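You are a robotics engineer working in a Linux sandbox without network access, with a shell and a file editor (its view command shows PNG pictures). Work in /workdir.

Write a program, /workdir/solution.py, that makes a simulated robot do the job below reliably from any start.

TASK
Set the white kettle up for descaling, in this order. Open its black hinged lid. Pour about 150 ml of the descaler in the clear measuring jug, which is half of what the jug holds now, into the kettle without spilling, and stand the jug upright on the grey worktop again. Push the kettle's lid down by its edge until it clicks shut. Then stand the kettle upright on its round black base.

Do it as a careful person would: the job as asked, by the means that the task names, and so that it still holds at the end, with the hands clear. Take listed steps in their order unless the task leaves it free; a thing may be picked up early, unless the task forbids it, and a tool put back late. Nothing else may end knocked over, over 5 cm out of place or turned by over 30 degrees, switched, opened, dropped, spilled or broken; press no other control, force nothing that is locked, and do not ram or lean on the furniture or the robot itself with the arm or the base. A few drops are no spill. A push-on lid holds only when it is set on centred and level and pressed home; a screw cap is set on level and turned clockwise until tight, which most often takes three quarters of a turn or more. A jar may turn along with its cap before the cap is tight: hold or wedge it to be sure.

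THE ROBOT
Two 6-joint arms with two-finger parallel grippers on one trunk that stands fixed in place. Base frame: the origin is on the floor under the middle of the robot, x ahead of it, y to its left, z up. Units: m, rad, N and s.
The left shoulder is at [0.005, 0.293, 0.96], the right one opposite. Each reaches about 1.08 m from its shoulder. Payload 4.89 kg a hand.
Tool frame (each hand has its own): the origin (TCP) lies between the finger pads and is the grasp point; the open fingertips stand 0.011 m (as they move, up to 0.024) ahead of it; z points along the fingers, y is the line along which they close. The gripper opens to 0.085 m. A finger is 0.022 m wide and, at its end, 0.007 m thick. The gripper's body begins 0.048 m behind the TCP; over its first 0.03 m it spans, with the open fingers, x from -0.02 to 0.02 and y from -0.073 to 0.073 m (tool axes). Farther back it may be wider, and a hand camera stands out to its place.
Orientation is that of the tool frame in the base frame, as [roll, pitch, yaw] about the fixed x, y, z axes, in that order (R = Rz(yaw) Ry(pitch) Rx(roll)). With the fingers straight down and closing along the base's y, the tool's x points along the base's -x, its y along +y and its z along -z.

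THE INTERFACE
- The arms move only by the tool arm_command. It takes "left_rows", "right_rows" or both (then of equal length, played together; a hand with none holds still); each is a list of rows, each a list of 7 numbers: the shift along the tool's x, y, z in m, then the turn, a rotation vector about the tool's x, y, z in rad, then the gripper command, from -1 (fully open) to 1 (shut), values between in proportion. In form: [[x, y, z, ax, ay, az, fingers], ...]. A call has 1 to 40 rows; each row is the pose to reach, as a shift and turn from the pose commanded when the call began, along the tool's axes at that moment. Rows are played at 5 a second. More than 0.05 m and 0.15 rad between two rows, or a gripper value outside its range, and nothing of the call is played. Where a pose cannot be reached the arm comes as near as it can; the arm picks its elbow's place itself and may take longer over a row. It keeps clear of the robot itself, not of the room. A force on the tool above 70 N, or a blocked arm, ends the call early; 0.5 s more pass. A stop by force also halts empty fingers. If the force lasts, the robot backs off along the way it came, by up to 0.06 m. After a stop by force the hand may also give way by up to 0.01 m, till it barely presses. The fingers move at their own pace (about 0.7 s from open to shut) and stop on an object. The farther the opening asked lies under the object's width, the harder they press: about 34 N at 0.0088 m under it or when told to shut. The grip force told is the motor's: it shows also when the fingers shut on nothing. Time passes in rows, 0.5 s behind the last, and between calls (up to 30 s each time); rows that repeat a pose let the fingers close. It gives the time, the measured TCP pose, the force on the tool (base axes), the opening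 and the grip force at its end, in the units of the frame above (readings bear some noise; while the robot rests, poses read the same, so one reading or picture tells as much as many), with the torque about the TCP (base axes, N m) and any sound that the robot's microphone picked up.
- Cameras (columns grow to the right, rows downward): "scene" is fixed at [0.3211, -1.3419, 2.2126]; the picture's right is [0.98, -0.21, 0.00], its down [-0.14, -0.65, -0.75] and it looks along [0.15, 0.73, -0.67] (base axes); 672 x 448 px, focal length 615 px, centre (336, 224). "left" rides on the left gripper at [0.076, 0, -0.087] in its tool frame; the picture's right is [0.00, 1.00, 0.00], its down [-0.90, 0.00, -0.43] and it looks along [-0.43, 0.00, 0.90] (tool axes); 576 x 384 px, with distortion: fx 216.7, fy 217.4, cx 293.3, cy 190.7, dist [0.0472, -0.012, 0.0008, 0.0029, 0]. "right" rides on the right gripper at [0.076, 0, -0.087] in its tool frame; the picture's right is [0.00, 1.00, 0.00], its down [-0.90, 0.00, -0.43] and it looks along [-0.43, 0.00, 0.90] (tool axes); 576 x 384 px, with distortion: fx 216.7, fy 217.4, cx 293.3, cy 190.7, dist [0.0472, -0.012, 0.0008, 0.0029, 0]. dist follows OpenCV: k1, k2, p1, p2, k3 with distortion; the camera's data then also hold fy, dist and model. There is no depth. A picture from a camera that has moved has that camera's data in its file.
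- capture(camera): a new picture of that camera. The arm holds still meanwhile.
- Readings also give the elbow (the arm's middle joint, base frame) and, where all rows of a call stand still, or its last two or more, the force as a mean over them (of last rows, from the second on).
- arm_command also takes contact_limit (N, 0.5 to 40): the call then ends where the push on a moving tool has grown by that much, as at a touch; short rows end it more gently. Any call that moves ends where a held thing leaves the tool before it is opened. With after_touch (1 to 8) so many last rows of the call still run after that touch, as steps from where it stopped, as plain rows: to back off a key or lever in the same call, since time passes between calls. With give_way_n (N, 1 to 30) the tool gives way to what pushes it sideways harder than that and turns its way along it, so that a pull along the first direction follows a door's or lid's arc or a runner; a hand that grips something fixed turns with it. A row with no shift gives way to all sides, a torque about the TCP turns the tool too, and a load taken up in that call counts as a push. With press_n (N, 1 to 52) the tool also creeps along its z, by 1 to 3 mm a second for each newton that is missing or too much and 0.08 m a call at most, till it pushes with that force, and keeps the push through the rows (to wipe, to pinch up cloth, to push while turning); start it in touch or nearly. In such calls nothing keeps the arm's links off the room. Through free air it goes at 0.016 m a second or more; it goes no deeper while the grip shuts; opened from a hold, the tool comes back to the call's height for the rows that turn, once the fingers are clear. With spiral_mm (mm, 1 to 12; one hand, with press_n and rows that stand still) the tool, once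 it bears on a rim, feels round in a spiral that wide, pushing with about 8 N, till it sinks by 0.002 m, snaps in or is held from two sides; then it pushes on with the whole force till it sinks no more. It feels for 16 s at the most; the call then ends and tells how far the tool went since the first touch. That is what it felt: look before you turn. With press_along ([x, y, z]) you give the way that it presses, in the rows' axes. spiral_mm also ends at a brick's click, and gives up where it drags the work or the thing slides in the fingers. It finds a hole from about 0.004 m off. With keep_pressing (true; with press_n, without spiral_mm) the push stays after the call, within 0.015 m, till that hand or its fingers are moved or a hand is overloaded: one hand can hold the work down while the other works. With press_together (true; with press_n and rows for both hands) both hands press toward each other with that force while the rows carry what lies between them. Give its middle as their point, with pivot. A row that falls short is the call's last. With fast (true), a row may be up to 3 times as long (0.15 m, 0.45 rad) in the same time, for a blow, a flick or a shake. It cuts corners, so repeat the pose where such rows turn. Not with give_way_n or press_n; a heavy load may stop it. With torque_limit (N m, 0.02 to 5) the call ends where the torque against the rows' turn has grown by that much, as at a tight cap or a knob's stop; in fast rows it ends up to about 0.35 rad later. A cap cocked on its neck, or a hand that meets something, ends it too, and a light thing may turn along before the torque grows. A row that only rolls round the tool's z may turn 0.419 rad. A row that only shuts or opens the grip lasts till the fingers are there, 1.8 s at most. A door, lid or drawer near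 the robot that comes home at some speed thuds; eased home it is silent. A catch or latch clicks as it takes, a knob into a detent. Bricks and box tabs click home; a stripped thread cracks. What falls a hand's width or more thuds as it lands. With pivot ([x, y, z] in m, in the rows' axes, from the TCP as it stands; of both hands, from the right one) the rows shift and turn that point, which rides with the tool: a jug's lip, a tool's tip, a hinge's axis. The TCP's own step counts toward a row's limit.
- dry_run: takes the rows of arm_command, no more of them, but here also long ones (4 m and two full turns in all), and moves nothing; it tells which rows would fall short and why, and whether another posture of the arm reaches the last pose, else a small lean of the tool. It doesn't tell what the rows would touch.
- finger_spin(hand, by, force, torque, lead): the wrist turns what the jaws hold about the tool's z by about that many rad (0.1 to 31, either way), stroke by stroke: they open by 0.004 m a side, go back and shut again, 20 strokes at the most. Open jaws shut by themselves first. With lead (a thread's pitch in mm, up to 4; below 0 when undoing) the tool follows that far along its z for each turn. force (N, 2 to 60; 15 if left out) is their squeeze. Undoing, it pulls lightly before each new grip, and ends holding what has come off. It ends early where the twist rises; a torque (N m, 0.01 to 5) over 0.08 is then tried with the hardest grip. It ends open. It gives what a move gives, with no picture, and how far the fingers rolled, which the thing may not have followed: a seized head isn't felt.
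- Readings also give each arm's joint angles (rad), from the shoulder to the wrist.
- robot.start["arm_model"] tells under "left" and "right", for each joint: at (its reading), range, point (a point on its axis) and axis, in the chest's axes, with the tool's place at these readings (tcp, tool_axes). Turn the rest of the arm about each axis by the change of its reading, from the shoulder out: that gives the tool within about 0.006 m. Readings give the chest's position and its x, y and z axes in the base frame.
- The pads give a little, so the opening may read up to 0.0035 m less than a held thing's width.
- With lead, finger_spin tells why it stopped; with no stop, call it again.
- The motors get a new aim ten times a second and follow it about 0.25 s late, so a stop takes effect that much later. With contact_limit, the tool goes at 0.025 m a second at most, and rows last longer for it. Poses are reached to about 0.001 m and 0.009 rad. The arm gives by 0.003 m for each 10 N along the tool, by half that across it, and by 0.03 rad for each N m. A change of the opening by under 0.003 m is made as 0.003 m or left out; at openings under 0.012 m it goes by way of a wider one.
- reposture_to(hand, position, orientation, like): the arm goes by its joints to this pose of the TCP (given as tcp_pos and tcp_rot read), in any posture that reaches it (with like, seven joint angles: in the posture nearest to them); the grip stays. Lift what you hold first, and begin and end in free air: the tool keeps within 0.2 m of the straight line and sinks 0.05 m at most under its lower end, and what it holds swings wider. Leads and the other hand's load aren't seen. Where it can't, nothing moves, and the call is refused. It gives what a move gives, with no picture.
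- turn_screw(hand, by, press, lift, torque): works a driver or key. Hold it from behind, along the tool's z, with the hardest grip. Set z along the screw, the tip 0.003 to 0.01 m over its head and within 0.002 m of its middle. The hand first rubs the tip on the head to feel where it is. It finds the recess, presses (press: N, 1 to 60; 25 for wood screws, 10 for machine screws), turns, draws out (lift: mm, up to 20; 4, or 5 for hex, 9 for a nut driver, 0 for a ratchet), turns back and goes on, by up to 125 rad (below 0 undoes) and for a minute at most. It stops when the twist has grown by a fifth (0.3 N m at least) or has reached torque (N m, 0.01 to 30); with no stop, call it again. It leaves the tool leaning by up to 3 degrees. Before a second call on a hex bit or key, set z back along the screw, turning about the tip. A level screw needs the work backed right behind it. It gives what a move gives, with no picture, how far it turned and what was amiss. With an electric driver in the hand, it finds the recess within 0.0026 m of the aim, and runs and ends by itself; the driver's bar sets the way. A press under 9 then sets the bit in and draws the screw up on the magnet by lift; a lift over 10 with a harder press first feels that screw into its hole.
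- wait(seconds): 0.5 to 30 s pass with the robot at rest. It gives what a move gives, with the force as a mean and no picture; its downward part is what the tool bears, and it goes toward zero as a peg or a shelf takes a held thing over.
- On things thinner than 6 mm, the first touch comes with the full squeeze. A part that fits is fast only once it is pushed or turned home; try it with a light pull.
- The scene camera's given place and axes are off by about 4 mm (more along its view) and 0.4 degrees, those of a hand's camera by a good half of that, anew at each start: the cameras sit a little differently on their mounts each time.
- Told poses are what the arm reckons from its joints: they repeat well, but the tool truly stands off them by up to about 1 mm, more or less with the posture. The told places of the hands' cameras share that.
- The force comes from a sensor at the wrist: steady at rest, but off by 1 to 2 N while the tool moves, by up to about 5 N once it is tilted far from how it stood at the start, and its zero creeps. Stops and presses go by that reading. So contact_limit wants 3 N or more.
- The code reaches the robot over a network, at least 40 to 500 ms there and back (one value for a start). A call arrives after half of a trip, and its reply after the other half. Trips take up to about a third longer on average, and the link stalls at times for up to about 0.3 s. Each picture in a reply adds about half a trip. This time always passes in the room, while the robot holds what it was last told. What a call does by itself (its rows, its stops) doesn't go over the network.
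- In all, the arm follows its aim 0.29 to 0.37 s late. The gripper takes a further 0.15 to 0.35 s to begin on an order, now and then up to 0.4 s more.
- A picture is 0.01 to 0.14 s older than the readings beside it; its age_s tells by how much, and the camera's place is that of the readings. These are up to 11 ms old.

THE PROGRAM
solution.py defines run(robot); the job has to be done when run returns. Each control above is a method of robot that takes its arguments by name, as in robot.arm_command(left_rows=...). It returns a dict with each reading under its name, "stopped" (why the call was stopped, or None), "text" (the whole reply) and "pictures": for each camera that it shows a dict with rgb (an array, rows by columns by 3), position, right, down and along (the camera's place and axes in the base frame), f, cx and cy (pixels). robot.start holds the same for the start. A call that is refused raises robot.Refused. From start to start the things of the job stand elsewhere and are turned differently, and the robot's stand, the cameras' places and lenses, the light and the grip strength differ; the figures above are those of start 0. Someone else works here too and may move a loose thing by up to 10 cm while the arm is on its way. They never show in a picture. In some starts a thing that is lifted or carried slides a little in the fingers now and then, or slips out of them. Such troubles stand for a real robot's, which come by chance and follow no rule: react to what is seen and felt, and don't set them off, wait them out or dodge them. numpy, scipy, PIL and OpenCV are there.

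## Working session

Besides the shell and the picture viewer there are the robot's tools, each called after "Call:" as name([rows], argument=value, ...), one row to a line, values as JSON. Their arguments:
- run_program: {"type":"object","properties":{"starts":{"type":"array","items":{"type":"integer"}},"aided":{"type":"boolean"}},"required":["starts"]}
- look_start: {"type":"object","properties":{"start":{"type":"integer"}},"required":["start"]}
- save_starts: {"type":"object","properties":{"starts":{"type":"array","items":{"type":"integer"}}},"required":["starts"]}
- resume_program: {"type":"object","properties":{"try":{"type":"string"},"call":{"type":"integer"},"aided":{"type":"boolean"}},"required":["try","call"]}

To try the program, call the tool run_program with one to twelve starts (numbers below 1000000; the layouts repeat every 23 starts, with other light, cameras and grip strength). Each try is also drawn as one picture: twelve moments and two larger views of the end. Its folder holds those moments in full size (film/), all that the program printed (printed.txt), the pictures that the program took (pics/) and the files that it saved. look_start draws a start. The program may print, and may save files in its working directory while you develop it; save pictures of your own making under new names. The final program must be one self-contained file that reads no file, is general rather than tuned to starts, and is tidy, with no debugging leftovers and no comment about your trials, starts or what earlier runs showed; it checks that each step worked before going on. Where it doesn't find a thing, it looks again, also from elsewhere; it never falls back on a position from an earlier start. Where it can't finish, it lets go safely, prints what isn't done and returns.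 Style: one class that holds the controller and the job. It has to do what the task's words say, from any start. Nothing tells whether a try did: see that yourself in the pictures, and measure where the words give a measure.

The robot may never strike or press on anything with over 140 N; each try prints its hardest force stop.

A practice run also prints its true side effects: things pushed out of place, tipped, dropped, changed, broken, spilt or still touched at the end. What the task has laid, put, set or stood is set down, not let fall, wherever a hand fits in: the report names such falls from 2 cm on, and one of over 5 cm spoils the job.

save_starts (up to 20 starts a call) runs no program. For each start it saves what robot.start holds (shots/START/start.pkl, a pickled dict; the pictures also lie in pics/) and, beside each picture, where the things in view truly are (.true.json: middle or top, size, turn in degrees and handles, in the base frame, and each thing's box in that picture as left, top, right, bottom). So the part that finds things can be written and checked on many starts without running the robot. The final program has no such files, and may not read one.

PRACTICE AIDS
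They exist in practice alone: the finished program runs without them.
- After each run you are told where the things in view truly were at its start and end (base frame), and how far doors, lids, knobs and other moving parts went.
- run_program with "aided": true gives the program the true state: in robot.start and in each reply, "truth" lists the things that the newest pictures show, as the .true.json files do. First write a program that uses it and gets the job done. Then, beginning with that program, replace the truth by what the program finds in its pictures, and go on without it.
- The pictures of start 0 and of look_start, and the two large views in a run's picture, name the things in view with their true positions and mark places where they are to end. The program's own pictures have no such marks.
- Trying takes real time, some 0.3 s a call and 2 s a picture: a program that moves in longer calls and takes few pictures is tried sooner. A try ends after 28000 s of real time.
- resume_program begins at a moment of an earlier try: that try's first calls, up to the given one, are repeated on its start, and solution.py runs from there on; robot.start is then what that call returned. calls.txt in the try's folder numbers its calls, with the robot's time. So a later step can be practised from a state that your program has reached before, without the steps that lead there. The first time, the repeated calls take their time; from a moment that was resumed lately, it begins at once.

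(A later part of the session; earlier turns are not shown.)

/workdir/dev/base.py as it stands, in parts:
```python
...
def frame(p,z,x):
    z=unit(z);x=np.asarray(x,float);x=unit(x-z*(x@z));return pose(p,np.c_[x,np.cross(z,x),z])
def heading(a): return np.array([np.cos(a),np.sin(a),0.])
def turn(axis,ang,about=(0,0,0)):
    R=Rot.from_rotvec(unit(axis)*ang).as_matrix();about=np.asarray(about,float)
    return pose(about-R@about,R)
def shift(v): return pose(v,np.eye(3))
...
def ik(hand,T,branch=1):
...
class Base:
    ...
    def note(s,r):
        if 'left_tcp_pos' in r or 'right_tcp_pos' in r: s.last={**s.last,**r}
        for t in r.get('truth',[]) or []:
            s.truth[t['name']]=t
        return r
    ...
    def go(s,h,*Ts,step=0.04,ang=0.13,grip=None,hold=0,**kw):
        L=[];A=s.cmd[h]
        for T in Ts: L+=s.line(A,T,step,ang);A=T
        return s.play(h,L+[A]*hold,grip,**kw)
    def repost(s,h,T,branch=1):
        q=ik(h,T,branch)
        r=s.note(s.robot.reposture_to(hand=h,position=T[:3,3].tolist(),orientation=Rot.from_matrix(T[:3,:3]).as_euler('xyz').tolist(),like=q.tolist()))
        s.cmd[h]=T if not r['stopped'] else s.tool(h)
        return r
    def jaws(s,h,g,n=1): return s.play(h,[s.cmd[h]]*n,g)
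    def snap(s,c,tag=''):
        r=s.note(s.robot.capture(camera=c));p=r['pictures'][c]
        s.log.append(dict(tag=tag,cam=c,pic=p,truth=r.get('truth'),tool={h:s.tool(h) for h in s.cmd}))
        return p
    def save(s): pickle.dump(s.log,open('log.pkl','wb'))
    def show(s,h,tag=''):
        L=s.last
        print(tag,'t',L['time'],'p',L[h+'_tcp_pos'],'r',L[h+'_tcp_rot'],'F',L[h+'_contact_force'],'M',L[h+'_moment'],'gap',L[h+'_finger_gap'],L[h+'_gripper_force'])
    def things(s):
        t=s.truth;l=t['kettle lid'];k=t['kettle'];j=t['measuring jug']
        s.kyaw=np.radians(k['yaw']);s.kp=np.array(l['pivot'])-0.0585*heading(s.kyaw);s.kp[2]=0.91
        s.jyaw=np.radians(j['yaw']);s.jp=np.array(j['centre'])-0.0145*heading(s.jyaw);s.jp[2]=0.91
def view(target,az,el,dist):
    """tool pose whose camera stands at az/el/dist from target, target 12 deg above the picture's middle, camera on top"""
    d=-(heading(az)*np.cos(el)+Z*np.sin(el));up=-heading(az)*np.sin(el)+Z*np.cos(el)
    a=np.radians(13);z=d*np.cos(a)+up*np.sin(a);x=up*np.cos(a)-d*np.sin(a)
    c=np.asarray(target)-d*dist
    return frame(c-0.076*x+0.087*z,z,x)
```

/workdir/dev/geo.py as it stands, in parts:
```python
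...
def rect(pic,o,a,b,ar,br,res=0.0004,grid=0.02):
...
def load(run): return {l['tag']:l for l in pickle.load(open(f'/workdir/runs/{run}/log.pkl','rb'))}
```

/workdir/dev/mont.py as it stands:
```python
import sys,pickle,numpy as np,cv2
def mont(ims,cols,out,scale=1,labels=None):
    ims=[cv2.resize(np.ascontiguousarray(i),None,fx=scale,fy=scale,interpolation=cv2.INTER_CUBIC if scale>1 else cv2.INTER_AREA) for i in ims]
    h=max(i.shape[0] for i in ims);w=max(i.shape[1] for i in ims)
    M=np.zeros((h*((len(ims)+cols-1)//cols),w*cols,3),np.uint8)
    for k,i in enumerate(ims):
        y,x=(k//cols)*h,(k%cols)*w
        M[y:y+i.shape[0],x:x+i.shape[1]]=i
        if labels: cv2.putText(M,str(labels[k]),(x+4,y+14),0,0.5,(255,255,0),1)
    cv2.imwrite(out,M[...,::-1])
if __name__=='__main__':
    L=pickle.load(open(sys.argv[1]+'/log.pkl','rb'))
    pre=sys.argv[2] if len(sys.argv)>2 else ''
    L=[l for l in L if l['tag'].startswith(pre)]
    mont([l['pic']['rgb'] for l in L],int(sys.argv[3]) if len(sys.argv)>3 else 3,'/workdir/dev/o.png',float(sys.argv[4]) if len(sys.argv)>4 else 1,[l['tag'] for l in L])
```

View /workdir/dev/o.png

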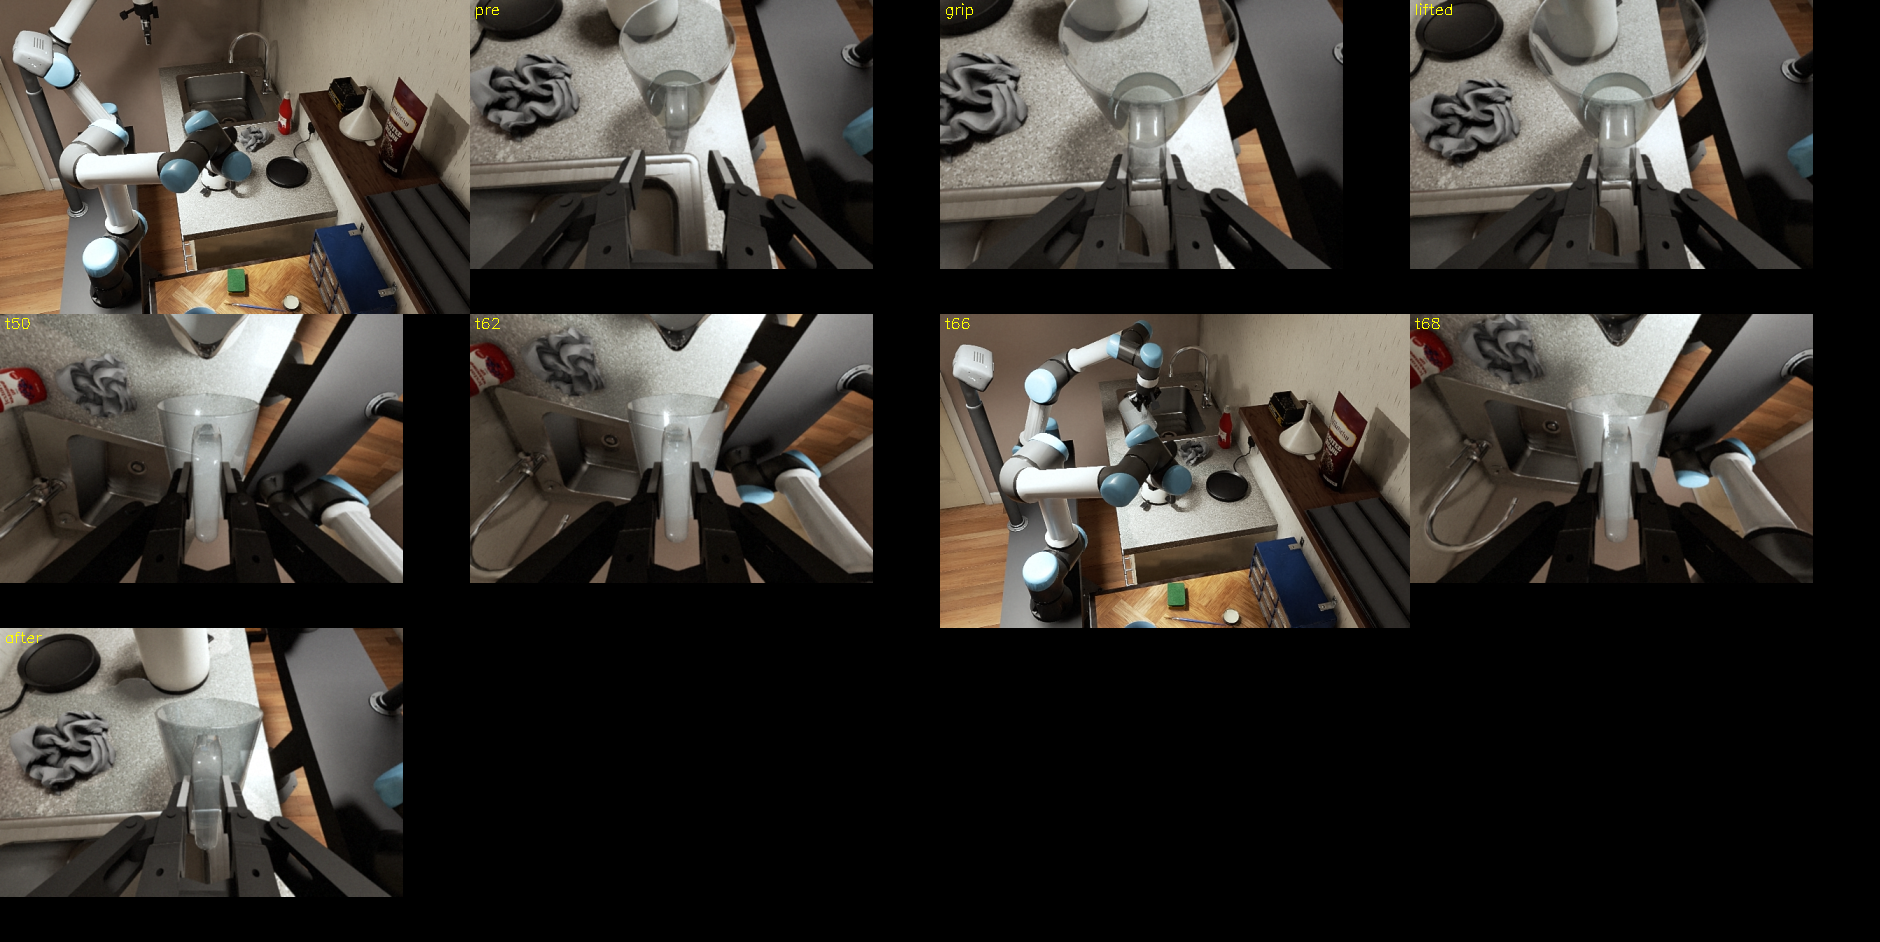

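```bash
cd /workdir; sed -n 26,45p runs/007_start0/calls.txt | tr '\n' ';'; cat > dev/e4.py <<'E'
def gv(gap): return float(np.clip(1-2*gap/0.0853,-1,1))
def st(s,H,tag):
    r=s.last;j=s.truth['measuring jug'];print(tag,r['time'],r[H+'_contact_force'],r[H+'_moment'],j['centre'],j['tilt'],r[H+'_finger_gap'],r[H+'_gripper_force'])
def run(robot):
    s=Base(robot);H='left';s.grip[H]=1
    s.snap(H)
    G=s.cmd[H]
    for i in range(3):
        s.note(robot.wait(seconds=10));st(s,H,'wait')
    for i in range(4):
        s.go(H,shift([0,0,0.035])@s.cmd[H],step=0.02);st(s,H,'up')
    for i in range(3):
        s.go(H,shift([0.05,0,0])@s.cmd[H],step=0.02);st(s,H,'x')
    for i in range(3):
        s.go(H,shift([0,0.05*(-1)**i,0])@s.cmd[H],step=0.02);st(s,H,'y')
    for i in range(4):
        s.go(H,shift([0,0,-0.1*(-1)**i])@s.cmd[H],step=0.02);st(s,H,'z')
E
cat dev/base.py dev/e4.py > solution.py
```

```text
26 30.1 s arm_command;27 30.2 s capture;28 32.2 s arm_command;29 32.4 s capture;30 35.8 s arm_command;31 37.1 s arm_command;32 40.8 s wait;33 44.4 s wait;34 48.0 s wait;35 49.2 s arm_command;36 49.4 s capture;37 52.6 s arm_command;38 54.5 s arm_command;39 54.6 s capture;40 57.3 s arm_command;41 61.0 s wait;42 64.6 s wait;43 68.3 s wait;44 68.5 s capture;45 70.7 s arm_command;
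```

View /workdir/runs/007_start0/film.png

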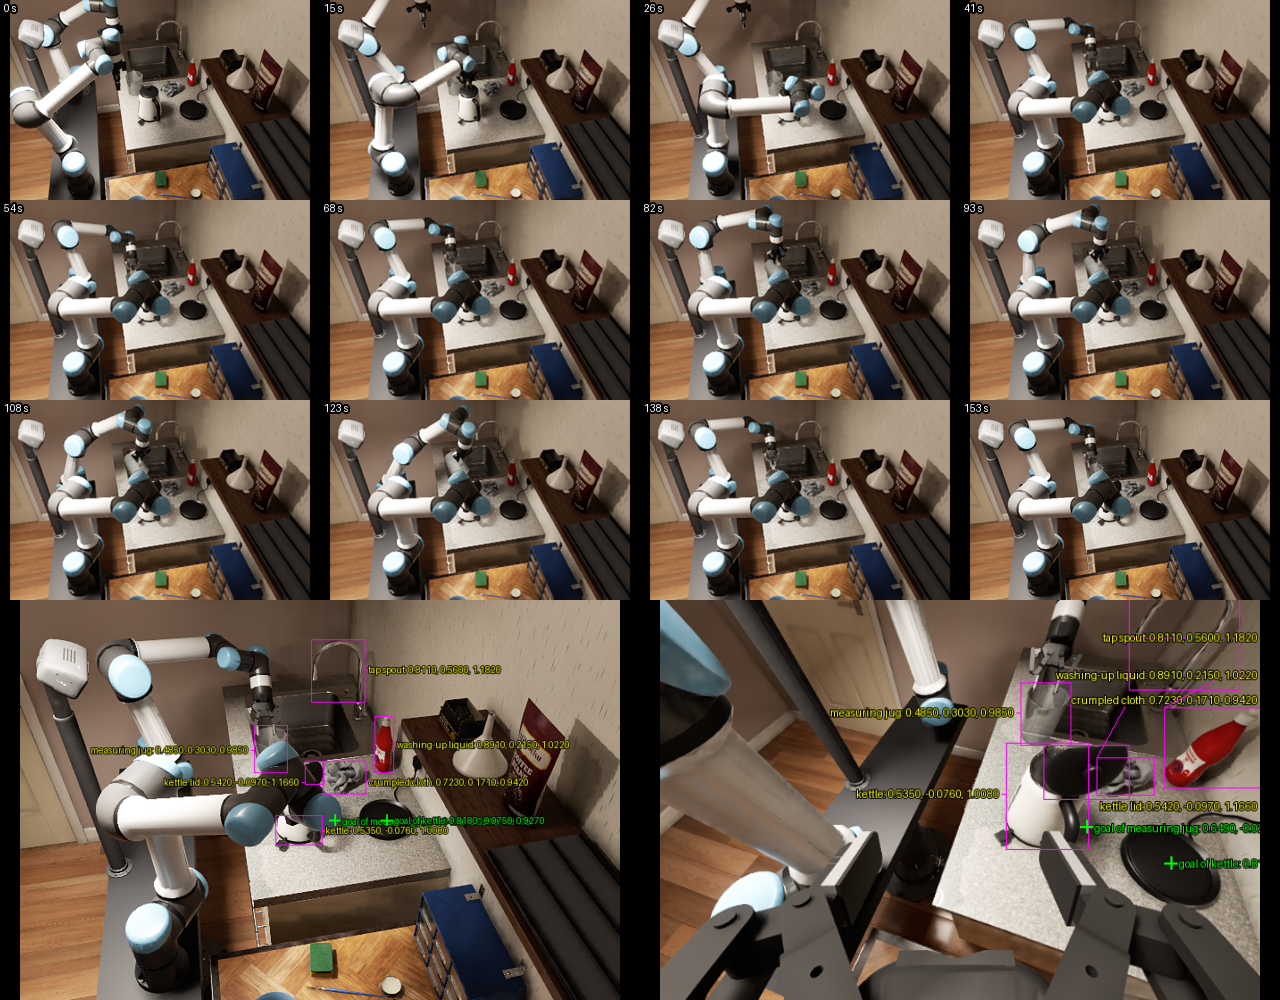

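Call:
resume_program(try="runs/007_start0", call=44, aided=true)

```text
start 0: the program ran to its end; ended at 121 s after 18 calls; force stops 0; side effects: measuring jug tipped; spilled 7 ml or g; measuring jug is still touched; something was spilt; picture: runs/008_start0/film.png
truly, at the start (base frame, m): kettle lid middle [0.527, -0.05, 1.109], turned to -0.0 degrees (shut 0.0, open 82.0); measuring jug middle [0.464, 0.215, 0.982], turned 87.0 degrees; kettle middle [0.535, -0.077, 1.008], turned -73.0 degrees; sink unit worktop top [0.649, -0.025, 0.91], turned -90.0 degrees; kettle base top [0.818, -0.075, 0.927], turned -155.0 degrees; kettle switch middle [0.45, -0.128, 0.932], turned to -0.0 degrees (shut 0.0, open 14.0)
truly, at the end (base frame, m): kettle lid middle [0.542, -0.097, 1.166], turned to 82.0 degrees (shut 0.0, open 82.0); measuring jug middle [0.615, 0.298, 1.137], turned 87.0 degrees; kettle middle [0.535, -0.076, 1.008], turned -73.0 degrees; sink unit worktop top [0.649, -0.025, 0.91], turned -90.0 degrees; kettle base top [0.818, -0.075, 0.927], turned -155.0 degrees; tap spout middle [0.811, 0.56, 1.182], turned to 0.0 degrees (shut 0.0, open 60.0); crumpled cloth middle [0.723, 0.171, 0.942], turned -150.0 degrees; washing-up liquid middle [0.891, 0.215, 1.022], turned -80.0 degrees; tap lever middle [0.889, 0.5, 0.982], turned to -0.0 degrees (shut 0.0, open 40.0)
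truly, parts that move: kettle lid turns from 0 (shut) to 82 (open) degrees: -0 at the start, -0 to 82 on the way, 82 at the end; kettle switch turns from 0 (shut) to 14 (open) degrees: -0 at the start, -0 to -0 on the way, 0 at the end; tap spout turns from 0 (shut) to 60 (open) degrees: 0 at the start, 0 to 0 on the way, 0 at the end; top sink unit drawer slides from 0 (shut) to 475 (open) mm: 0 at the start, 0 to 0 on the way, 0 at the end; tap lever turns from 0 (shut) to 40 (open) degrees: -0 at the start, -0 to -0 on the way, -0 at the end
wait 79.4 [-0.3, -0.2, -3.5] [0.5, 0.01, 0.02] [0.464, 0.215, 1.041] 1 0.0218 34.2
wait 90.0 [-0.1, 0.0, -3.4] [0.49, 0.02, 0.01] [0.464, 0.215, 1.041] 1 0.0218 34.7
wait 100.7 [-0.1, 0.0, -3.5] [0.47, 0.02, 0.01] [0.464, 0.216, 1.041] 1 0.0218 34.2
up 101.8 [-0.2, -0.3, -3.9] [0.48, 0.02, 0.02] [0.463, 0.216, 1.076] 1 0.0218 34.0
up 103.0 [0.4, -0.2, -3.7] [0.49, 0.07, -0.04] [0.464, 0.215, 1.111] 1 0.0218 33.7
up 104.1 [0.0, -0.3, -3.4] [0.54, 0.03, 0.0] [0.464, 0.217, 1.146] 1 0.0218 34.1
up 105.2 [-0.1, -0.4, -3.5] [0.54, 0.02, 0.01] [0.464, 0.217, 1.18] 1 0.0218 33.9
x 106.6 [-0.4, -0.5, -3.0] [0.58, -0.02, 0.04] [0.514, 0.216, 1.181] 1 0.0218 34.0
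x 107.9 [-0.3, -0.8, -3.4] [0.59, -0.02, 0.04] [0.564, 0.216, 1.18] 1 0.0218 34.5
x 109.3 [-0.5, -0.7, -3.2] [0.59, -0.02, 0.05] [0.614, 0.216, 1.18] 1 0.0218 33.9
y 110.6 [-0.9, -0.2, -3.4] [0.54, -0.06, 0.07] [0.614, 0.266, 1.18] 1 0.0218 33.9
y 112.1 [0.1, -0.4, -3.1] [0.55, 0.04, 0.0] [0.614, 0.216, 1.181] 1 0.0218 33.8
y 113.5 [-0.2, -0.7, -2.7] [0.64, -0.01, 0.03] [0.614, 0.267, 1.181] 1 0.0218 33.7
z 115.4 [-0.7, -0.6, -2.7] [0.63, -0.02, 0.06] [0.614, 0.266, 1.081] 1 0.0218 33.7
z 117.4 [-0.7, -0.4, -3.9] [0.48, -0.04, 0.05] [0.614, 0.266, 1.18] 1 0.0218 33.6
z 119.3 [-0.7, -0.8, -3.3] [0.57, -0.04, 0.06] [0.614, 0.266, 1.081] 1 0.0218 33.6
z 121.3 [-0.7, -0.8, -3.3] [0.37, -0.03, 0.06] [0.615, 0.298, 1.137] 38 0.0218 33.9
```

```bash
cd /workdir; cat > dev/e5.py <<'E'
def gv(gap): return float(np.clip(1-2*gap/0.0853,-1,1))
def test(s,H,name,G,g,opening,back=0.07,tag='',angs=(1,2,3,4,6,8,11)):
    side=np.cross(Z,g)
    pre=G@shift([0,0,-back])
    s.go(H,pre,grip=gv(opening))
    r=s.go(H,G,step=0.015,contact_limit=5)
    if r['stopped']:
        s.show(H,'blocked');s.go(H,pre);return
    m0=np.array(s.last[H+'_moment']);f0=np.array(s.last[H+'_contact_force'])
    s.jaws(H,1);s.snap(H,tag)
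    out=[]
    for a in angs:
        s.go(H,turn(side,-np.radians(a),G[:3,3])@G,hold=1)
        out.append('%d:%.2f/%.0f/%.1f'%(a,(np.array(s.last[H+'_moment'])-m0)@side,s.last[H+'_contact_force'][2]-f0[2],s.last[H+'_finger_gap']*1000))
    print(tag,' '.join(out),s.truth[name]['centre'],s.truth[name]['tilt'])
    s.jaws(H,gv(opening));s.go(H,G,pre)
def run(robot):
    s=Base(robot);s.things()
    s.go('right',shift([-0.0,-0.2,0.0])@s.cmd['right'])
    H='left'
    for b,r,h in[(45,0.097,0.112),(90,0.095,0.120),(90,0.090,0.128),(70,0.096,0.118),(20,0.097,0.11)]:
        s.things();g=heading(s.jyaw);B=np.radians(b)
        test(s,H,'measuring jug',frame(s.jp+r*g+h*Z,-(g*np.cos(B)+Z*np.sin(B)),Z*np.cos(B)-g*np.sin(B)),g,0.05,tag='jug%d_%g_%g'%(b,r,h))
    s.go(H,shift([0,0.1,0.25])@s.cmd[H])
    H='right'
    for b,r,h in[(90,0.085,0.185),(90,0.118,0.16),(45,0.114,0.172),(10,0.085+0.03,0.178),(10,0.122,0.12)]:
        s.things();g=heading(s.kyaw);B=np.radians(b)
        G=frame(s.kp+r*g+h*Z,-(g*np.cos(B)+Z*np.sin(B)),Z*np.cos(B)-g*np.sin(B))
        test(s,H,'kettle',G,g,0.05,tag='ket%d_%g_%g'%(b,r,h))
    s.things();g=heading(s.kyaw);B=np.radians(45)
    G=frame(s.kp+0.114*g+0.172*Z,-(g*np.cos(B)+Z*np.sin(B)),Z)
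    s.go(H,G@shift([0,0,-0.07]),G);print(robot.wait(seconds=1)[H+'_mean force']);s.show(H)
    s.jaws(H,1)
    for k in range(5):
        s.go(H,shift([0,0,0.015])@s.cmd[H],step=0.005);print(robot.wait(seconds=1)[H+'_mean force'],s.last[H+'_moment'],s.truth['kettle']['tilt'],s.truth['kettle']['foot_top_z'])
    s.save()
E
cat dev/base.py dev/e5.py > solution.py
```

```text
(no output)
```

Call:
run_program(starts=[0], aided=true)

```text
start 0: the program ran to its end; ended at 215 s after 145 calls; force stops 0; side effects: kettle is still touched; picture: runs/009_start0/film.png
truly, at the start (base frame, m): kettle lid middle [0.527, -0.05, 1.109], turned to -0.0 degrees (shut 0.0, open 82.0); measuring jug middle [0.464, 0.215, 0.982], turned 87.0 degrees; kettle middle [0.535, -0.077, 1.008], turned -73.0 degrees; sink unit worktop top [0.649, -0.025, 0.91], turned -90.0 degrees; kettle base top [0.818, -0.075, 0.927], turned -155.0 degrees; kettle switch middle [0.45, -0.128, 0.932], turned to -0.0 degrees (shut 0.0, open 14.0)
truly, at the end (base frame, m): kettle lid middle [0.528, -0.054, 1.118], turned to -0.0 degrees (shut 0.0, open 82.0); measuring jug middle [0.465, 0.231, 0.982], turned 87.0 degrees; kettle middle [0.551, -0.131, 1.05], turned -73.0 degrees; sink unit worktop top [0.649, -0.025, 0.91], turned -90.0 degrees; kettle base top [0.818, -0.075, 0.927], turned -155.0 degrees; kettle switch middle [0.477, -0.219, 1.001], turned to -0.0 degrees (shut 0.0, open 14.0); kettle base middle [0.818, -0.075, 0.921], turned -65.0 degrees; tap spout middle [0.811, 0.56, 1.182], turned to 0.0 degrees (shut 0.0, open 60.0); top sink unit drawer middle [0.586, -0.045, 0.779], slid to 0.0 (shut 0.0, open 0.475); kettle plug middle [0.949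, 0.01, 1.08], turned -90.0 degrees; crumpled cloth middle [0.723, 0.171, 0.942], turned -150.0 degrees
truly, parts that move: kettle lid turns from 0 (shut) to 82 (open) degrees: -0 at the start, -0 to -0 on the way, -0 at the end; kettle switch turns from 0 (shut) to 14 (open) degrees: -0 at the start, -0 to -0 on the way, -0 at the end; tap spout turns from 0 (shut) to 60 (open) degrees: 0 at the start, 0 to 0 on the way, 0 at the end; top sink unit drawer slides from 0 (shut) to 475 (open) mm: 0 at the start, 0 to 0 on the way, 0 at the end; tap lever turns from 0 (shut) to 40 (open) degrees: -0 at the start, -0 to -0 on the way, -0 at the end; top left spares cabinet drawer slides from 0 (shut) to 117 (open) mm: 0 at the start, 0 to 0 on the way, 0 at the end; middle left spares cabinet drawer slides from 0 (shut) to 117 (open) mm: 0 at the start, 0 to 0 on the way, 0 at the end; second sink unit drawer slides from 0 (shut) to 475 (open) mm: 0 at the start, 0 to 0 on the way, 0 at the end
jug45_0.097_0.112 1:0.51/1/21.8 2:0.47/2/21.8 3:0.47/3/21.8 4:0.45/3/21.8 6:0.50/3/21.8 8:0.43/1/21.8 11:0.34/2/22.1 [0.464, 0.218, 0.982] 0
jug90_0.095_0.12 1:0.14/-0/22.1 2:0.01/-0/22.1 3:0.12/-1/22.1 4:0.06/-1/22.1 6:-0.04/-0/22.1 8:0.10/-1/22.1 11:0.17/-1/22.1 [0.464, 0.222, 0.983] 0
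jug90_0.09_0.128 1:0.11/-0/22.1 2:0.18/-0/22.1 3:0.11/-1/22.1 4:0.13/-0/22.1 6:0.11/-1/22.1 8:0.12/-1/22.1 11:0.10/-1/22.1 [0.464, 0.226, 0.983] 1
jug70_0.096_0.118 1:0.25/0/22.1 2:0.21/-0/22.1 3:0.10/-0/22.1 4:0.28/-1/22.1 6:-0.09/-1/22.1 8:0.16/-1/22.1 11:0.16/-1/22.1 [0.465, 0.23, 0.983] 0
jug20_0.097_0.11 1:0.35/4/21.8 2:0.45/4/21.8 3:0.47/4/21.8 4:0.46/4/21.8 6:0.44/4/21.8 8:0.52/4/21.8 11:0.44/2/21.8 [0.465, 0.231, 0.982] 0
ket90_0.085_0.185 1:0.29/0/23.5 2:0.32/0/23.5 3:0.12/0/23.5 4:0.19/2/23.5 6:0.26/0/23.5 8:0.06/-0/23.5 11:0.32/-0/23.5 [0.536, -0.078, 1.008] 0
ket90_0.118_0.16 1:0.29/1/23.1 2:0.43/0/23.1 3:0.36/1/23.1 4:0.43/-0/23.1 6:0.28/1/23.1 8:0.41/0/23.5 11:0.21/0/23.5 [0.535, -0.078, 1.008] 0
ket45_0.114_0.172 1:0.29/-0/23.5 2:0.22/0/23.5 3:0.24/1/23.5 4:0.26/4/23.5 6:0.25/2/23.5 8:0.20/4/23.5 11:0.17/4/23.5 [0.535, -0.078, 1.008] 0
ket10_0.115_0.178 1:0.07/1/24.1 2:0.00/0/24.1 3:-0.06/1/24.1 4:0.11/4/24.1 6:0.00/6/24.1 8:0.26/10/24.1 11:0.32/12/24.1 [0.535, -0.078, 1.008] 0
ket10_0.122_0.12 1:0.38/0/22.8 2:0.39/0/22.8 3:0.32/0/22.8 4:0.33/0/22.8 6:0.30/1/22.8 8:0.34/4/22.8 11:0.23/3/22.8 [0.535, -0.078, 1.008] 0
[0.31, 1.86, -0.61]
 t 196.2 p [0.5605, -0.1602, 1.0819] r [-3.138, -0.787, 1.866] F [0.2, 1.7, -0.7] M [-0.01, 0.11, 0.06] gap 0.05 0.0
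[-0.07, 2.46, -9.94] [-0.37, 0.03, 0.07] 5 [0.909, 1.123]
[-0.25, 2.77, -10.8] [-0.31, 0.03, 0.06] 10 [0.909, 1.14]
[-0.09, 1.9, -10.58] [-0.37, 0.05, 0.08] 16 [0.909, 1.157]
[0.24, 1.67, -10.73] [-0.4, 0.04, 0.07] 23 [0.908, 1.175]
[0.19, 1.84, -14.66] [-0.42, -0.01, 0.07] 34 [0.908, 1.193]
```

```bash
cd /workdir; cat > dev/e6.py <<'E'
def gv(gap): return float(np.clip(1-2*gap/0.0853,-1,1))
def run(robot):
    s=Base(robot);s.things()
    T=frame([0.42,-0.06,1.3],-Z,[0,-1,0])
    s.go('left',shift([0,0.2,0])@s.cmd['left'])
    s.repost('right',T)
    V=view([0.42,-0.06,1.36],np.radians(90),0,0.26)
    s.repost('left',V)
    for gap in (0.0853,0.06,0.04,0.02,0):
        s.jaws('right',gv(gap));s.snap('left','g%g'%gap)
    s.go('right',frame([0.42,-0.06,1.3],-Z,[-1,0,0]));s.snap('left','side')
    s.go('right',shift([0,0,-0.12])@s.cmd['right']);s.snap('left','side2')
    s.save()
E
cat dev/base.py dev/e6.py > solution.py; python3 - <<'E'
import sys;sys.path.insert(0,'/workdir/dev')
from geo import *
np.set_printoptions(precision=2,suppress=True)
for kp in ([0.527,-0.05,0.91],[0.413,-0.184,0.91],[0.44,-0.04,0.91],[0.82,-0.075,0.93]):
  for yaw in (-90,-73,-45,-20,0):
    g=heading(np.radians(yaw));z=np.cross(Z,g)
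    for xs in (1,-1):
      T=frame(np.array(kp)+0.09*g+0.11*Z,z,g*xs)
      print(kp,yaw,xs,ik('right',T,1),ik('right',T,-1))
E
```

```text
[0.527, -0.05, 0.91] -90 1 [ 0.51  0.63  0.    2.3   4.5   2.08 -1.57] [ 0.51  0.1   0.    2.21  0.74 -2.08  1.57]
[0.527, -0.05, 0.91] -90 -1 [0.51 0.63 0.   2.3  4.5  2.08 1.57] [ 0.51  0.1   0.    2.21  0.74 -2.08 -1.57]
[0.527, -0.05, 0.91] -73 1 [ 0.28  0.62  0.    2.36  4.55  1.55 -1.57] [ 0.28  0.05  0.    2.26  0.74 -1.55  1.57]
[0.527, -0.05, 0.91] -73 -1 [0.28 0.62 0.   2.36 4.55 1.55 1.57] [ 0.28  0.05  0.    2.26  0.74 -1.55 -1.57]
[0.527, -0.05, 0.91] -45 1 [ 0.    0.65  0.    2.23  4.45  0.79 -1.57] [ 0.    0.16  0.    2.14  0.72 -0.79  1.57]
[0.527, -0.05, 0.91] -45 -1 [0.   0.65 0.   2.23 4.45 0.79 1.57] [ 0.    0.16  0.    2.14  0.72 -0.79 -1.57]
[0.527, -0.05, 0.91] -20 1 [-0.05  0.75  0.    1.93  4.25  0.3  -1.57] [-0.05  0.36  0.    1.86  0.65 -0.3   1.57]
[0.527, -0.05, 0.91] -20 -1 [-0.05  0.75  0.    1.93  4.25  0.3   1.57] [-0.05  0.36  0.    1.86  0.65 -0.3  -1.57]
[0.527, -0.05, 0.91] 0 1 [-0.01  0.55  0.    1.57  0.55  0.01  1.57] [-0.01  0.86  0.    1.64  4.08 -0.01 -1.57]
[0.527, -0.05, 0.91] 0 -1 [-0.01  0.55  0.    1.57  0.55  0.01 -1.57] [-0.01  0.86  0.    1.64  4.08 -0.01  1.57]
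[0.413, -0.184, 0.91] -90 1 [ 0.1   0.72  0.    2.83 -1.17  1.67 -1.57] [ 0.1  -0.5   0.    2.65  0.57 -1.67  1.57]
[0.413, -0.184, 0.91] -90 -1 [ 0.1   0.72  0.    2.83 -1.17  1.67  1.57] [ 0.1  -0.5   0.    2.65  0.57 -1.67 -1.57]
[0.413, -0.184, 0.91] -73 1 [-0.43  0.81  0.    2.89 -1.01  0.84 -1.57] [-0.43 -0.61  0.    2.68  0.5  -0.84  1.57]
[0.413, -0.184, 0.91] -73 -1 [-0.43  0.81  0.    2.89 -1.01  0.84  1.57] [-0.43 -0.61  0.    2.68  0.5  -0.84 -1.57]
[0.413, -0.184, 0.91] -45 1 [-0.57  0.6   0.    2.63  4.8   0.21 -1.57] [-0.57 -0.22  0.    2.5   0.71 -0.21  1.57]
[0.413, -0.184, 0.91] -45 -1 [-0.57  0.6   0.    2.63  4.8   0.21  1.57] [-0.57 -0.22  0.    2.5   0.71 -0.21 -1.57]
[0.413, -0.184, 0.91] -20 1 [-0.45  0.09  0.    2.22  0.74  0.1   1.57] [-0.45  0.63  0.    2.31  4.51 -0.1  -1.57]
[0.413, -0.184, 0.91] -20 -1 [-0.45  0.09  0.    2.22  0.74  0.1  -1.57] [-0.45  0.63  0.    2.31  4.51 -0.1   1.57]
[0.413, -0.184, 0.91] 0 1 [-0.32  0.28  0.    1.97  0.69  0.32  1.57] [-0.32  0.71  0.    2.05  4.33 -0.32 -1.57]
[0.413, -0.184, 0.91] 0 -1 [-0.32  0.28  0.    1.97  0.69  0.32 -1.57] [-0.32  0.71  0.    2.05  4.33 -0.32  1.57]
[0.44, -0.04, 0.91] -90 1 [ 0.7   0.61  0.    2.41  4.59  2.27 -1.57] [ 0.7   0.01  0.    2.31  0.74 -2.27  1.57]
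[0.44, -0.04, 0.91] -90 -1 [0.7  0.61 0.   2.41 4.59 2.27 1.57] [ 0.7   0.01  0.    2.31  0.74 -2.27 -1.57]
[0.44, -0.04, 0.91] -73 1 [ 0.41  0.6   0.    2.52  4.68  1.69 -1.57] [ 0.41 -0.1   0.    2.4   0.74 -1.69  1.57]
[0.44, -0.04, 0.91] -73 -1 [0.41 0.6  0.   2.52 4.68 1.69 1.57] [ 0.41 -0.1   0.    2.4   0.74 -1.69 -1.57]
[0.44, -0.04, 0.91] -45 1 [ 0.04  0.6   0.    2.44  4.62  0.83 -1.57] [ 0.04 -0.03  0.    2.34  0.74 -0.83  1.57]
[0.44, -0.04, 0.91] -45 -1 [0.04 0.6  0.   2.44 4.62 0.83 1.57] [ 0.04 -0.03  0.    2.34  0.74 -0.83 -1.57]
[0.44, -0.04, 0.91] -20 1 [-0.03  0.66  0.    2.18  4.41  0.32 -1.57] [-0.03  0.19  0.    2.09  0.72 -0.32  1.57]
[0.44, -0.04, 0.91] -20 -1 [-0.03  0.66  0.    2.18  4.41  0.32  1.57] [-0.03  0.19  0.    2.09  0.72 -0.32 -1.57]
[0.44, -0.04, 0.91] 0 1 [ 0.01  0.76  0.    1.91  4.24  0.01 -1.57] [ 0.01  0.38  0.    1.83  0.64 -0.01  1.57]
[0.44, -0.04, 0.91] 0 -1 [0.01 0.76 0.   1.91 4.24 0.01 1.57] [ 0.01  0.38  0.    1.83  0.64 -0.01 -1.57]
[0.82, -0.075, 0.93] -90 1 [ 0.22  0.84  0.    1.63  4.03  1.79 -1.57] [ 0.22  0.53  0.    1.53  0.49 -1.79  1.57]
[0.82, -0.075, 0.93] -90 -1 [0.22 0.84 0.   1.63 4.03 1.79 1.57] [ 0.22  0.53  0.    1.53  0.49 -1.79 -1.57]
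[0.82, -0.075, 0.93] -73 1 [ 0.1   0.85  0.    1.6   4.02  1.37 -1.57] [ 0.1   0.55  0.    1.5   0.48 -1.37  1.57]
[0.82, -0.075, 0.93] -73 -1 [0.1  0.85 0.   1.6  4.02 1.37 1.57] [ 0.1   0.55  0.    1.5   0.48 -1.37 -1.57]
[0.82, -0.075, 0.93] -45 1 [-0.04  0.98  0.    1.31  3.86  0.75 -1.57] [-0.04  0.72  0.    1.21  0.36 -0.75  1.57]
[0.82, -0.075, 0.93] -45 -1 [-0.04  0.98  0.    1.31  3.86  0.75  1.57] [-0.04  0.72  0.    1.21  0.36 -0.75 -1.57]
[0.82, -0.075, 0.93] -20 1 [-0.06  1.22  0.    0.78  3.58  0.29 -1.57] [-0.06  1.03  0.    0.64  0.1  -0.29  1.57]
[0.82, -0.075, 0.93] -20 -1 [-0.06  1.22  0.    0.78  3.58  0.29  1.57] [-0.06  1.03  0.    0.64  0.1  -0.29 -1.57]
[0.82, -0.075, 0.93] 0 1 None None
[0.82, -0.075, 0.93] 0 -1 None None
```

Call:
run_program(starts=[0], aided=true)

```text
start 0: the program ran to its end; ended at 20 s after 17 calls; force stops 0; side effects: none; picture: runs/010_start0/film.png
truly, at the start (base frame, m): kettle lid middle [0.527, -0.05, 1.109], turned to -0.0 degrees (shut 0.0, open 82.0); measuring jug middle [0.464, 0.215, 0.982], turned 87.0 degrees; kettle middle [0.535, -0.077, 1.008], turned -73.0 degrees; sink unit worktop top [0.649, -0.025, 0.91], turned -90.0 degrees; kettle base top [0.818, -0.075, 0.927], turned -155.0 degrees; kettle switch middle [0.45, -0.128, 0.932], turned to -0.0 degrees (shut 0.0, open 14.0)
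truly, at the end (base frame, m): kettle lid middle [0.527, -0.05, 1.109], turned to -0.0 degrees (shut 0.0, open 82.0); measuring jug middle [0.464, 0.215, 0.982], turned 87.0 degrees; kettle middle [0.535, -0.077, 1.008], turned -73.0 degrees; sink unit worktop top [0.649, -0.025, 0.91], turned -90.0 degrees; kettle base top [0.818, -0.075, 0.927], turned -155.0 degrees; kettle switch middle [0.45, -0.128, 0.932], turned to -0.0 degrees (shut 0.0, open 14.0); top sink unit drawer middle [0.586, -0.045, 0.779], slid to 0.0 (shut 0.0, open 0.475)
truly, parts that move: kettle lid turns from 0 (shut) to 82 (open) degrees: -0 at the start, -0 to -0 on the way, -0 at the end; kettle switch turns from 0 (shut) to 14 (open) degrees: -0 at the start, -0 to -0 on the way, -0 at the end; top sink unit drawer slides from 0 (shut) to 475 (open) mm: 0 at the start, 0 to 0 on the way, 0 at the end
```

```bash
cd /workdir; python3 - <<'E'
import sys;sys.path.insert(0,'/workdir/dev')
from geo import *
L=load('010_start0')
ims=[]
for k in ['g0.0853','g0.04','g0']:
    T=L[k]['tool']['right'];ims.append(rect(L[k]['pic'],T[:3,3]-0.011*T[:3,0],T[:3,1],-T[:3,2],(-0.09,0.09),(-0.04,0.16),res=0.0005))
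T=L['side2']['tool']['right'];ims.append(rect(L['side2']['pic'],T[:3,3],T[:3,0],-T[:3,2],(-0.1,0.14),(-0.04,0.36),res=0.001))
mont(ims,4,'/workdir/dev/o.png',1.25)
E
```

```text
(no output)
```

View /workdir/dev/o.png

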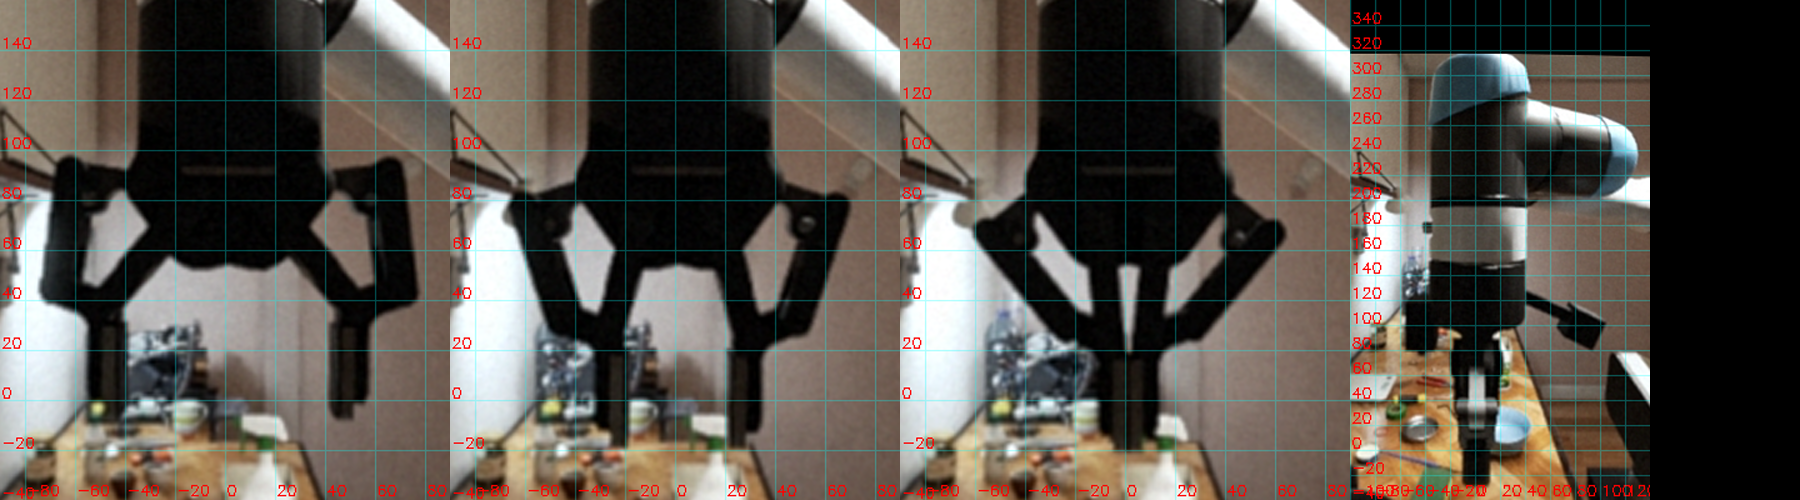

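```bash
cd /workdir; cat > dev/e7.py <<'E'
def gv(gap): return float(np.clip(1-2*gap/0.0853,-1,1))
def st(s,H,tag,name='kettle'):
    r=s.note(s.robot.wait(seconds=0.6));j=s.truth[name];print(tag,r['time'],r[H+'_mean force'],r[H+'_moment'],j['centre'],j['yaw'],j['tilt'],j['foot_top_z'][0],r[H+'_finger_gap'],r[H+'_gripper_force'])
def run(robot):
    s=Base(robot);s.things();H='right'
    s.go('left',shift([0.05,0.15,0])@s.cmd['left'])
    first=True
    for gam,close,h in[(46,0,0.118),(46,0.058,0.118),(35,0,0.122),(55,0.07,0.115),(0,0,0.14)]:
        s.things();g=heading(s.kyaw);z=np.cross(Z,g);G=np.radians(gam)
        T=frame(s.kp+0.121*g+h*Z+0.003*z,z,g*np.sin(G)+Z*np.cos(G))
        pre=T@shift([0,0,-0.07])
        op={46:0.078,35:0.066,55:0.085,0:0.04}[gam]
        if first:
            s.repost(H,shift([0,0,0.15])@pre,-1);first=False
        s.go(H,pre,grip=gv(op));s.snap(H,'pre%d'%gam)
        r=s.go(H,T,step=0.015,contact_limit=5)
        st(s,H,'in %d %g'%(gam,close))
        s.jaws(H,gv(close),2);st(s,H,' shut')
        for dz in (0.01,0.025,0.05):
            s.go(H,shift([0,0,dz])@T,step=0.005);st(s,H,' up%g'%dz)
        s.snap(H,'up%d'%gam);s.snap('scene','up%d'%gam)
        s.go(H,T,step=0.005);s.jaws(H,gv(op),2);s.go(H,pre)
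    s.save()
E
cat dev/base.py dev/e7.py > solution.py
```

```text
(no output)
```

Call:
run_program(starts=[0], aided=true)

```text
start 0: the program ran to its end; ended at 133 s after 87 calls; force stops 0; side effects: none; picture: runs/011_start0/film.png
truly, at the start (base frame, m): kettle lid middle [0.527, -0.05, 1.109], turned to -0.0 degrees (shut 0.0, open 82.0); measuring jug middle [0.464, 0.215, 0.982], turned 87.0 degrees; kettle middle [0.535, -0.077, 1.008], turned -73.0 degrees; sink unit worktop top [0.649, -0.025, 0.91], turned -90.0 degrees; kettle base top [0.818, -0.075, 0.927], turned -155.0 degrees; kettle switch middle [0.45, -0.128, 0.932], turned to -0.0 degrees (shut 0.0, open 14.0)
truly, at the end (base frame, m): kettle lid middle [0.513, -0.072, 1.109], turned to -0.0 degrees (shut 0.0, open 82.0); measuring jug middle [0.464, 0.215, 0.982], turned 87.0 degrees; kettle middle [0.508, -0.1, 1.008], turned -99.0 degrees; sink unit worktop top [0.649, -0.025, 0.91], turned -90.0 degrees; kettle base top [0.818, -0.075, 0.927], turned -155.0 degrees; kettle switch middle [0.409, -0.109, 0.932], turned to 0.0 degrees (shut 0.0, open 14.0); top sink unit drawer middle [0.586, -0.045, 0.779], slid to 0.0 (shut 0.0, open 0.475); sponge middle [0.51, -0.48, 0.796]; kettle base middle [0.818, -0.075, 0.921], turned -65.0 degrees
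truly, parts that move: kettle lid turns from 0 (shut) to 82 (open) degrees: -0 at the start, -0 to -0 on the way, -0 at the end; kettle switch turns from 0 (shut) to 14 (open) degrees: -0 at the start, -0 to -0 on the way, 0 at the end; top sink unit drawer slides from 0 (shut) to 475 (open) mm: 0 at the start, 0 to 0 on the way, 0 at the end; second sink unit drawer slides from 0 (shut) to 475 (open) mm: 0 at the start, 0 to 0 on the way, 0 at the end
.4
in 46 0.058 36.8 [1.82, 1.87, -1.48] [-0.03, -0.2, -0.08] [0.538, -0.078, 1.008] -74.0 0 0.91 0.0775 0.0
STOP stopped in row 2 (right hand): the held thing left the tool; the commanded pose is now the measured one
 shut 40.3 [1.31, 1.32, -1.55] [-1.1, -0.52, -0.11] [0.538, -0.079, 1.009] -73.0 1 0.909 0.0561 24.8
 up0.01 43.3 [1.57, 1.26, -4.4] [-0.99, -0.54, -0.19] [0.54, -0.08, 1.008] -74.0 0 0.91 0.0575 12.9
STOP stopped in row 3 (right hand): the held thing left the tool; the commanded pose is now the measured one
 up0.025 46.0 [1.8, 2.48, -12.26] [-0.27, -0.23, -0.12] [0.54, -0.081, 1.01] -76.0 1 0.91 0.0673 0.1
 up0.05 49.3 [2.07, 2.36, -15.43] [-1.46, -0.58, -0.17] [0.541, -0.079, 1.051] -75.0 4 0.946 0.0609 19.0
STOP stopped in row 11 (right hand): the held thing left the tool; the commanded pose is now the measured one
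in 35 0 62.5 [1.55, 2.69, -1.68] [-0.05, -0.15, -0.19] [0.539, -0.078, 1.008] -75.0 0 0.91 0.0656 0.1
 shut 66.1 [1.33, 0.19, -1.25] [-0.98, -0.39, -0.1] [0.539, -0.079, 1.008] -75.0 0 0.91 0.0439 31.4
 up0.01 68.9 [1.85, 2.04, -15.9] [-1.43, -0.71, -0.06] [0.54, -0.079, 1.021] -75.0 2 0.919 0.0439 31.1
 up0.025 71.5 [1.48, 2.83, -15.43] [-1.47, -0.59, -0.25] [0.54, -0.079, 1.036] -75.0 2 0.934 0.0439 31.4
 up0.05 74.7 [2.22, 2.7, -15.89] [-1.45, -0.67, -0.2] [0.54, -0.079, 1.061] -75.0 2 0.959 0.0439 30.7
in 55 0.07 87.1 [2.09, 2.3, -1.31] [-0.04, -0.11, -0.14] [0.541, -0.079, 1.008] -75.0 0 0.91 0.0853 0.0
 shut 90.7 [1.09, -0.72, -1.72] [-1.03, -0.58, -0.08] [0.541, -0.081, 1.009] -73.0 1 0.909 0.0728 17.2
 up0.01 94.0 [1.43, 2.43, -15.26] [-1.47, -0.55, -0.24] [0.542, -0.08, 1.011] -73.0 2 0.908 0.0707 0.9
STOP stopped in row 1 (right hand): the held thing left the tool; the commanded pose is now the measured one
 up0.025 96.4 [1.77, 2.24, -14.84] [-1.33, -0.58, -0.1] [0.542, -0.081, 1.008] -73.0 0 0.91 0.0704 0.6
 up0.05 100.2 [2.25, 3.24, -15.56] [-1.49, -0.61, -0.32] [0.542, -0.081, 1.056] -74.0 5 0.949 0.0704 0.9
in 0 0 113.9 [1.43, 1.95, -1.18] [-0.17, -0.16, -0.22] [0.509, -0.092, 1.008] -99.0 0 0.91 0.0401 0.1
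 shut 116.7 [1.77, 3.86, -0.2] [-0.62, -0.09, -0.23] [0.508, -0.099, 1.008] -99.0 0 0.91 0.0245 34.2
 up0.01 119.8 [1.56, 1.68, -13.65] [-1.34, -0.1, -0.14] [0.508, -0.102, 1.013] -98.0 3 0.91 0.0258 33.8
 up0.025 122.4 [1.74, 1.93, -15.43] [-1.56, -0.14, -0.24] [0.507, -0.103, 1.026] -98.0 4 0.92 0.0265 33.5
 up0.05 125.7 [1.6, 1.93, -15.25] [-1.55, -0.06, -0.23] [0.507, -0.104, 1.051] -98.0 3 0.947 0.0265 34.1
```

```bash
cd /workdir; head -7 runs/011_start0/printed.txt | cut -c1-200; python3 - <<'E'
import sys;sys.path.insert(0,'/workdir/dev')
from geo import *
L=pickle.load(open('runs/011_start0/log.pkl','rb'))
L=[l for l in L if l['cam']=='right' and l['tag'] in('pre35','up35','up0')]
mont([l['pic']['rgb'] for l in L],3,'/workdir/dev/o.png',1,[l['tag'] for l in L])
E
```

```text
in 46 0 12.3 [1.46, 2.43, -1.42] [-0.03, -0.18, -0.16] [0.535, -0.077, 1.008] -73.0 0 0.91 0.0785 0.1
 shut 15.9 [1.73, 2.23, -5.47] [-1.28, -0.51, -0.14] [0.537, -0.076, 1.012] -73.0 6 0.902 0.0483 31.3
 up0.01 18.9 [1.92, 2.83, -15.34] [-1.51, -0.63, -0.15] [0.538, -0.076, 1.027] -74.0 9 0.912 0.0483 31.6
 up0.025 21.4 [2.01, 2.17, -15.66] [-1.49, -0.66, -0.14] [0.539, -0.075, 1.042] -74.0 9 0.927 0.0483 31.5
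 up0.05 24.6 [2.31, 2.44, -15.58] [-1.49, -0.69, -0.13] [0.539, -0.075, 1.067] -74.0 9 0.953 0.0483 31.4
in 46 0.058 36.8 [1.82, 1.87, -1.48] [-0.03, -0.2, -0.08] [0.538, -0.078, 1.008] -74.0 0 0.91 0.0775 0.0
STOP stopped in row 2 (right hand): the held thing left the tool; the commanded pose is now the measured one
```

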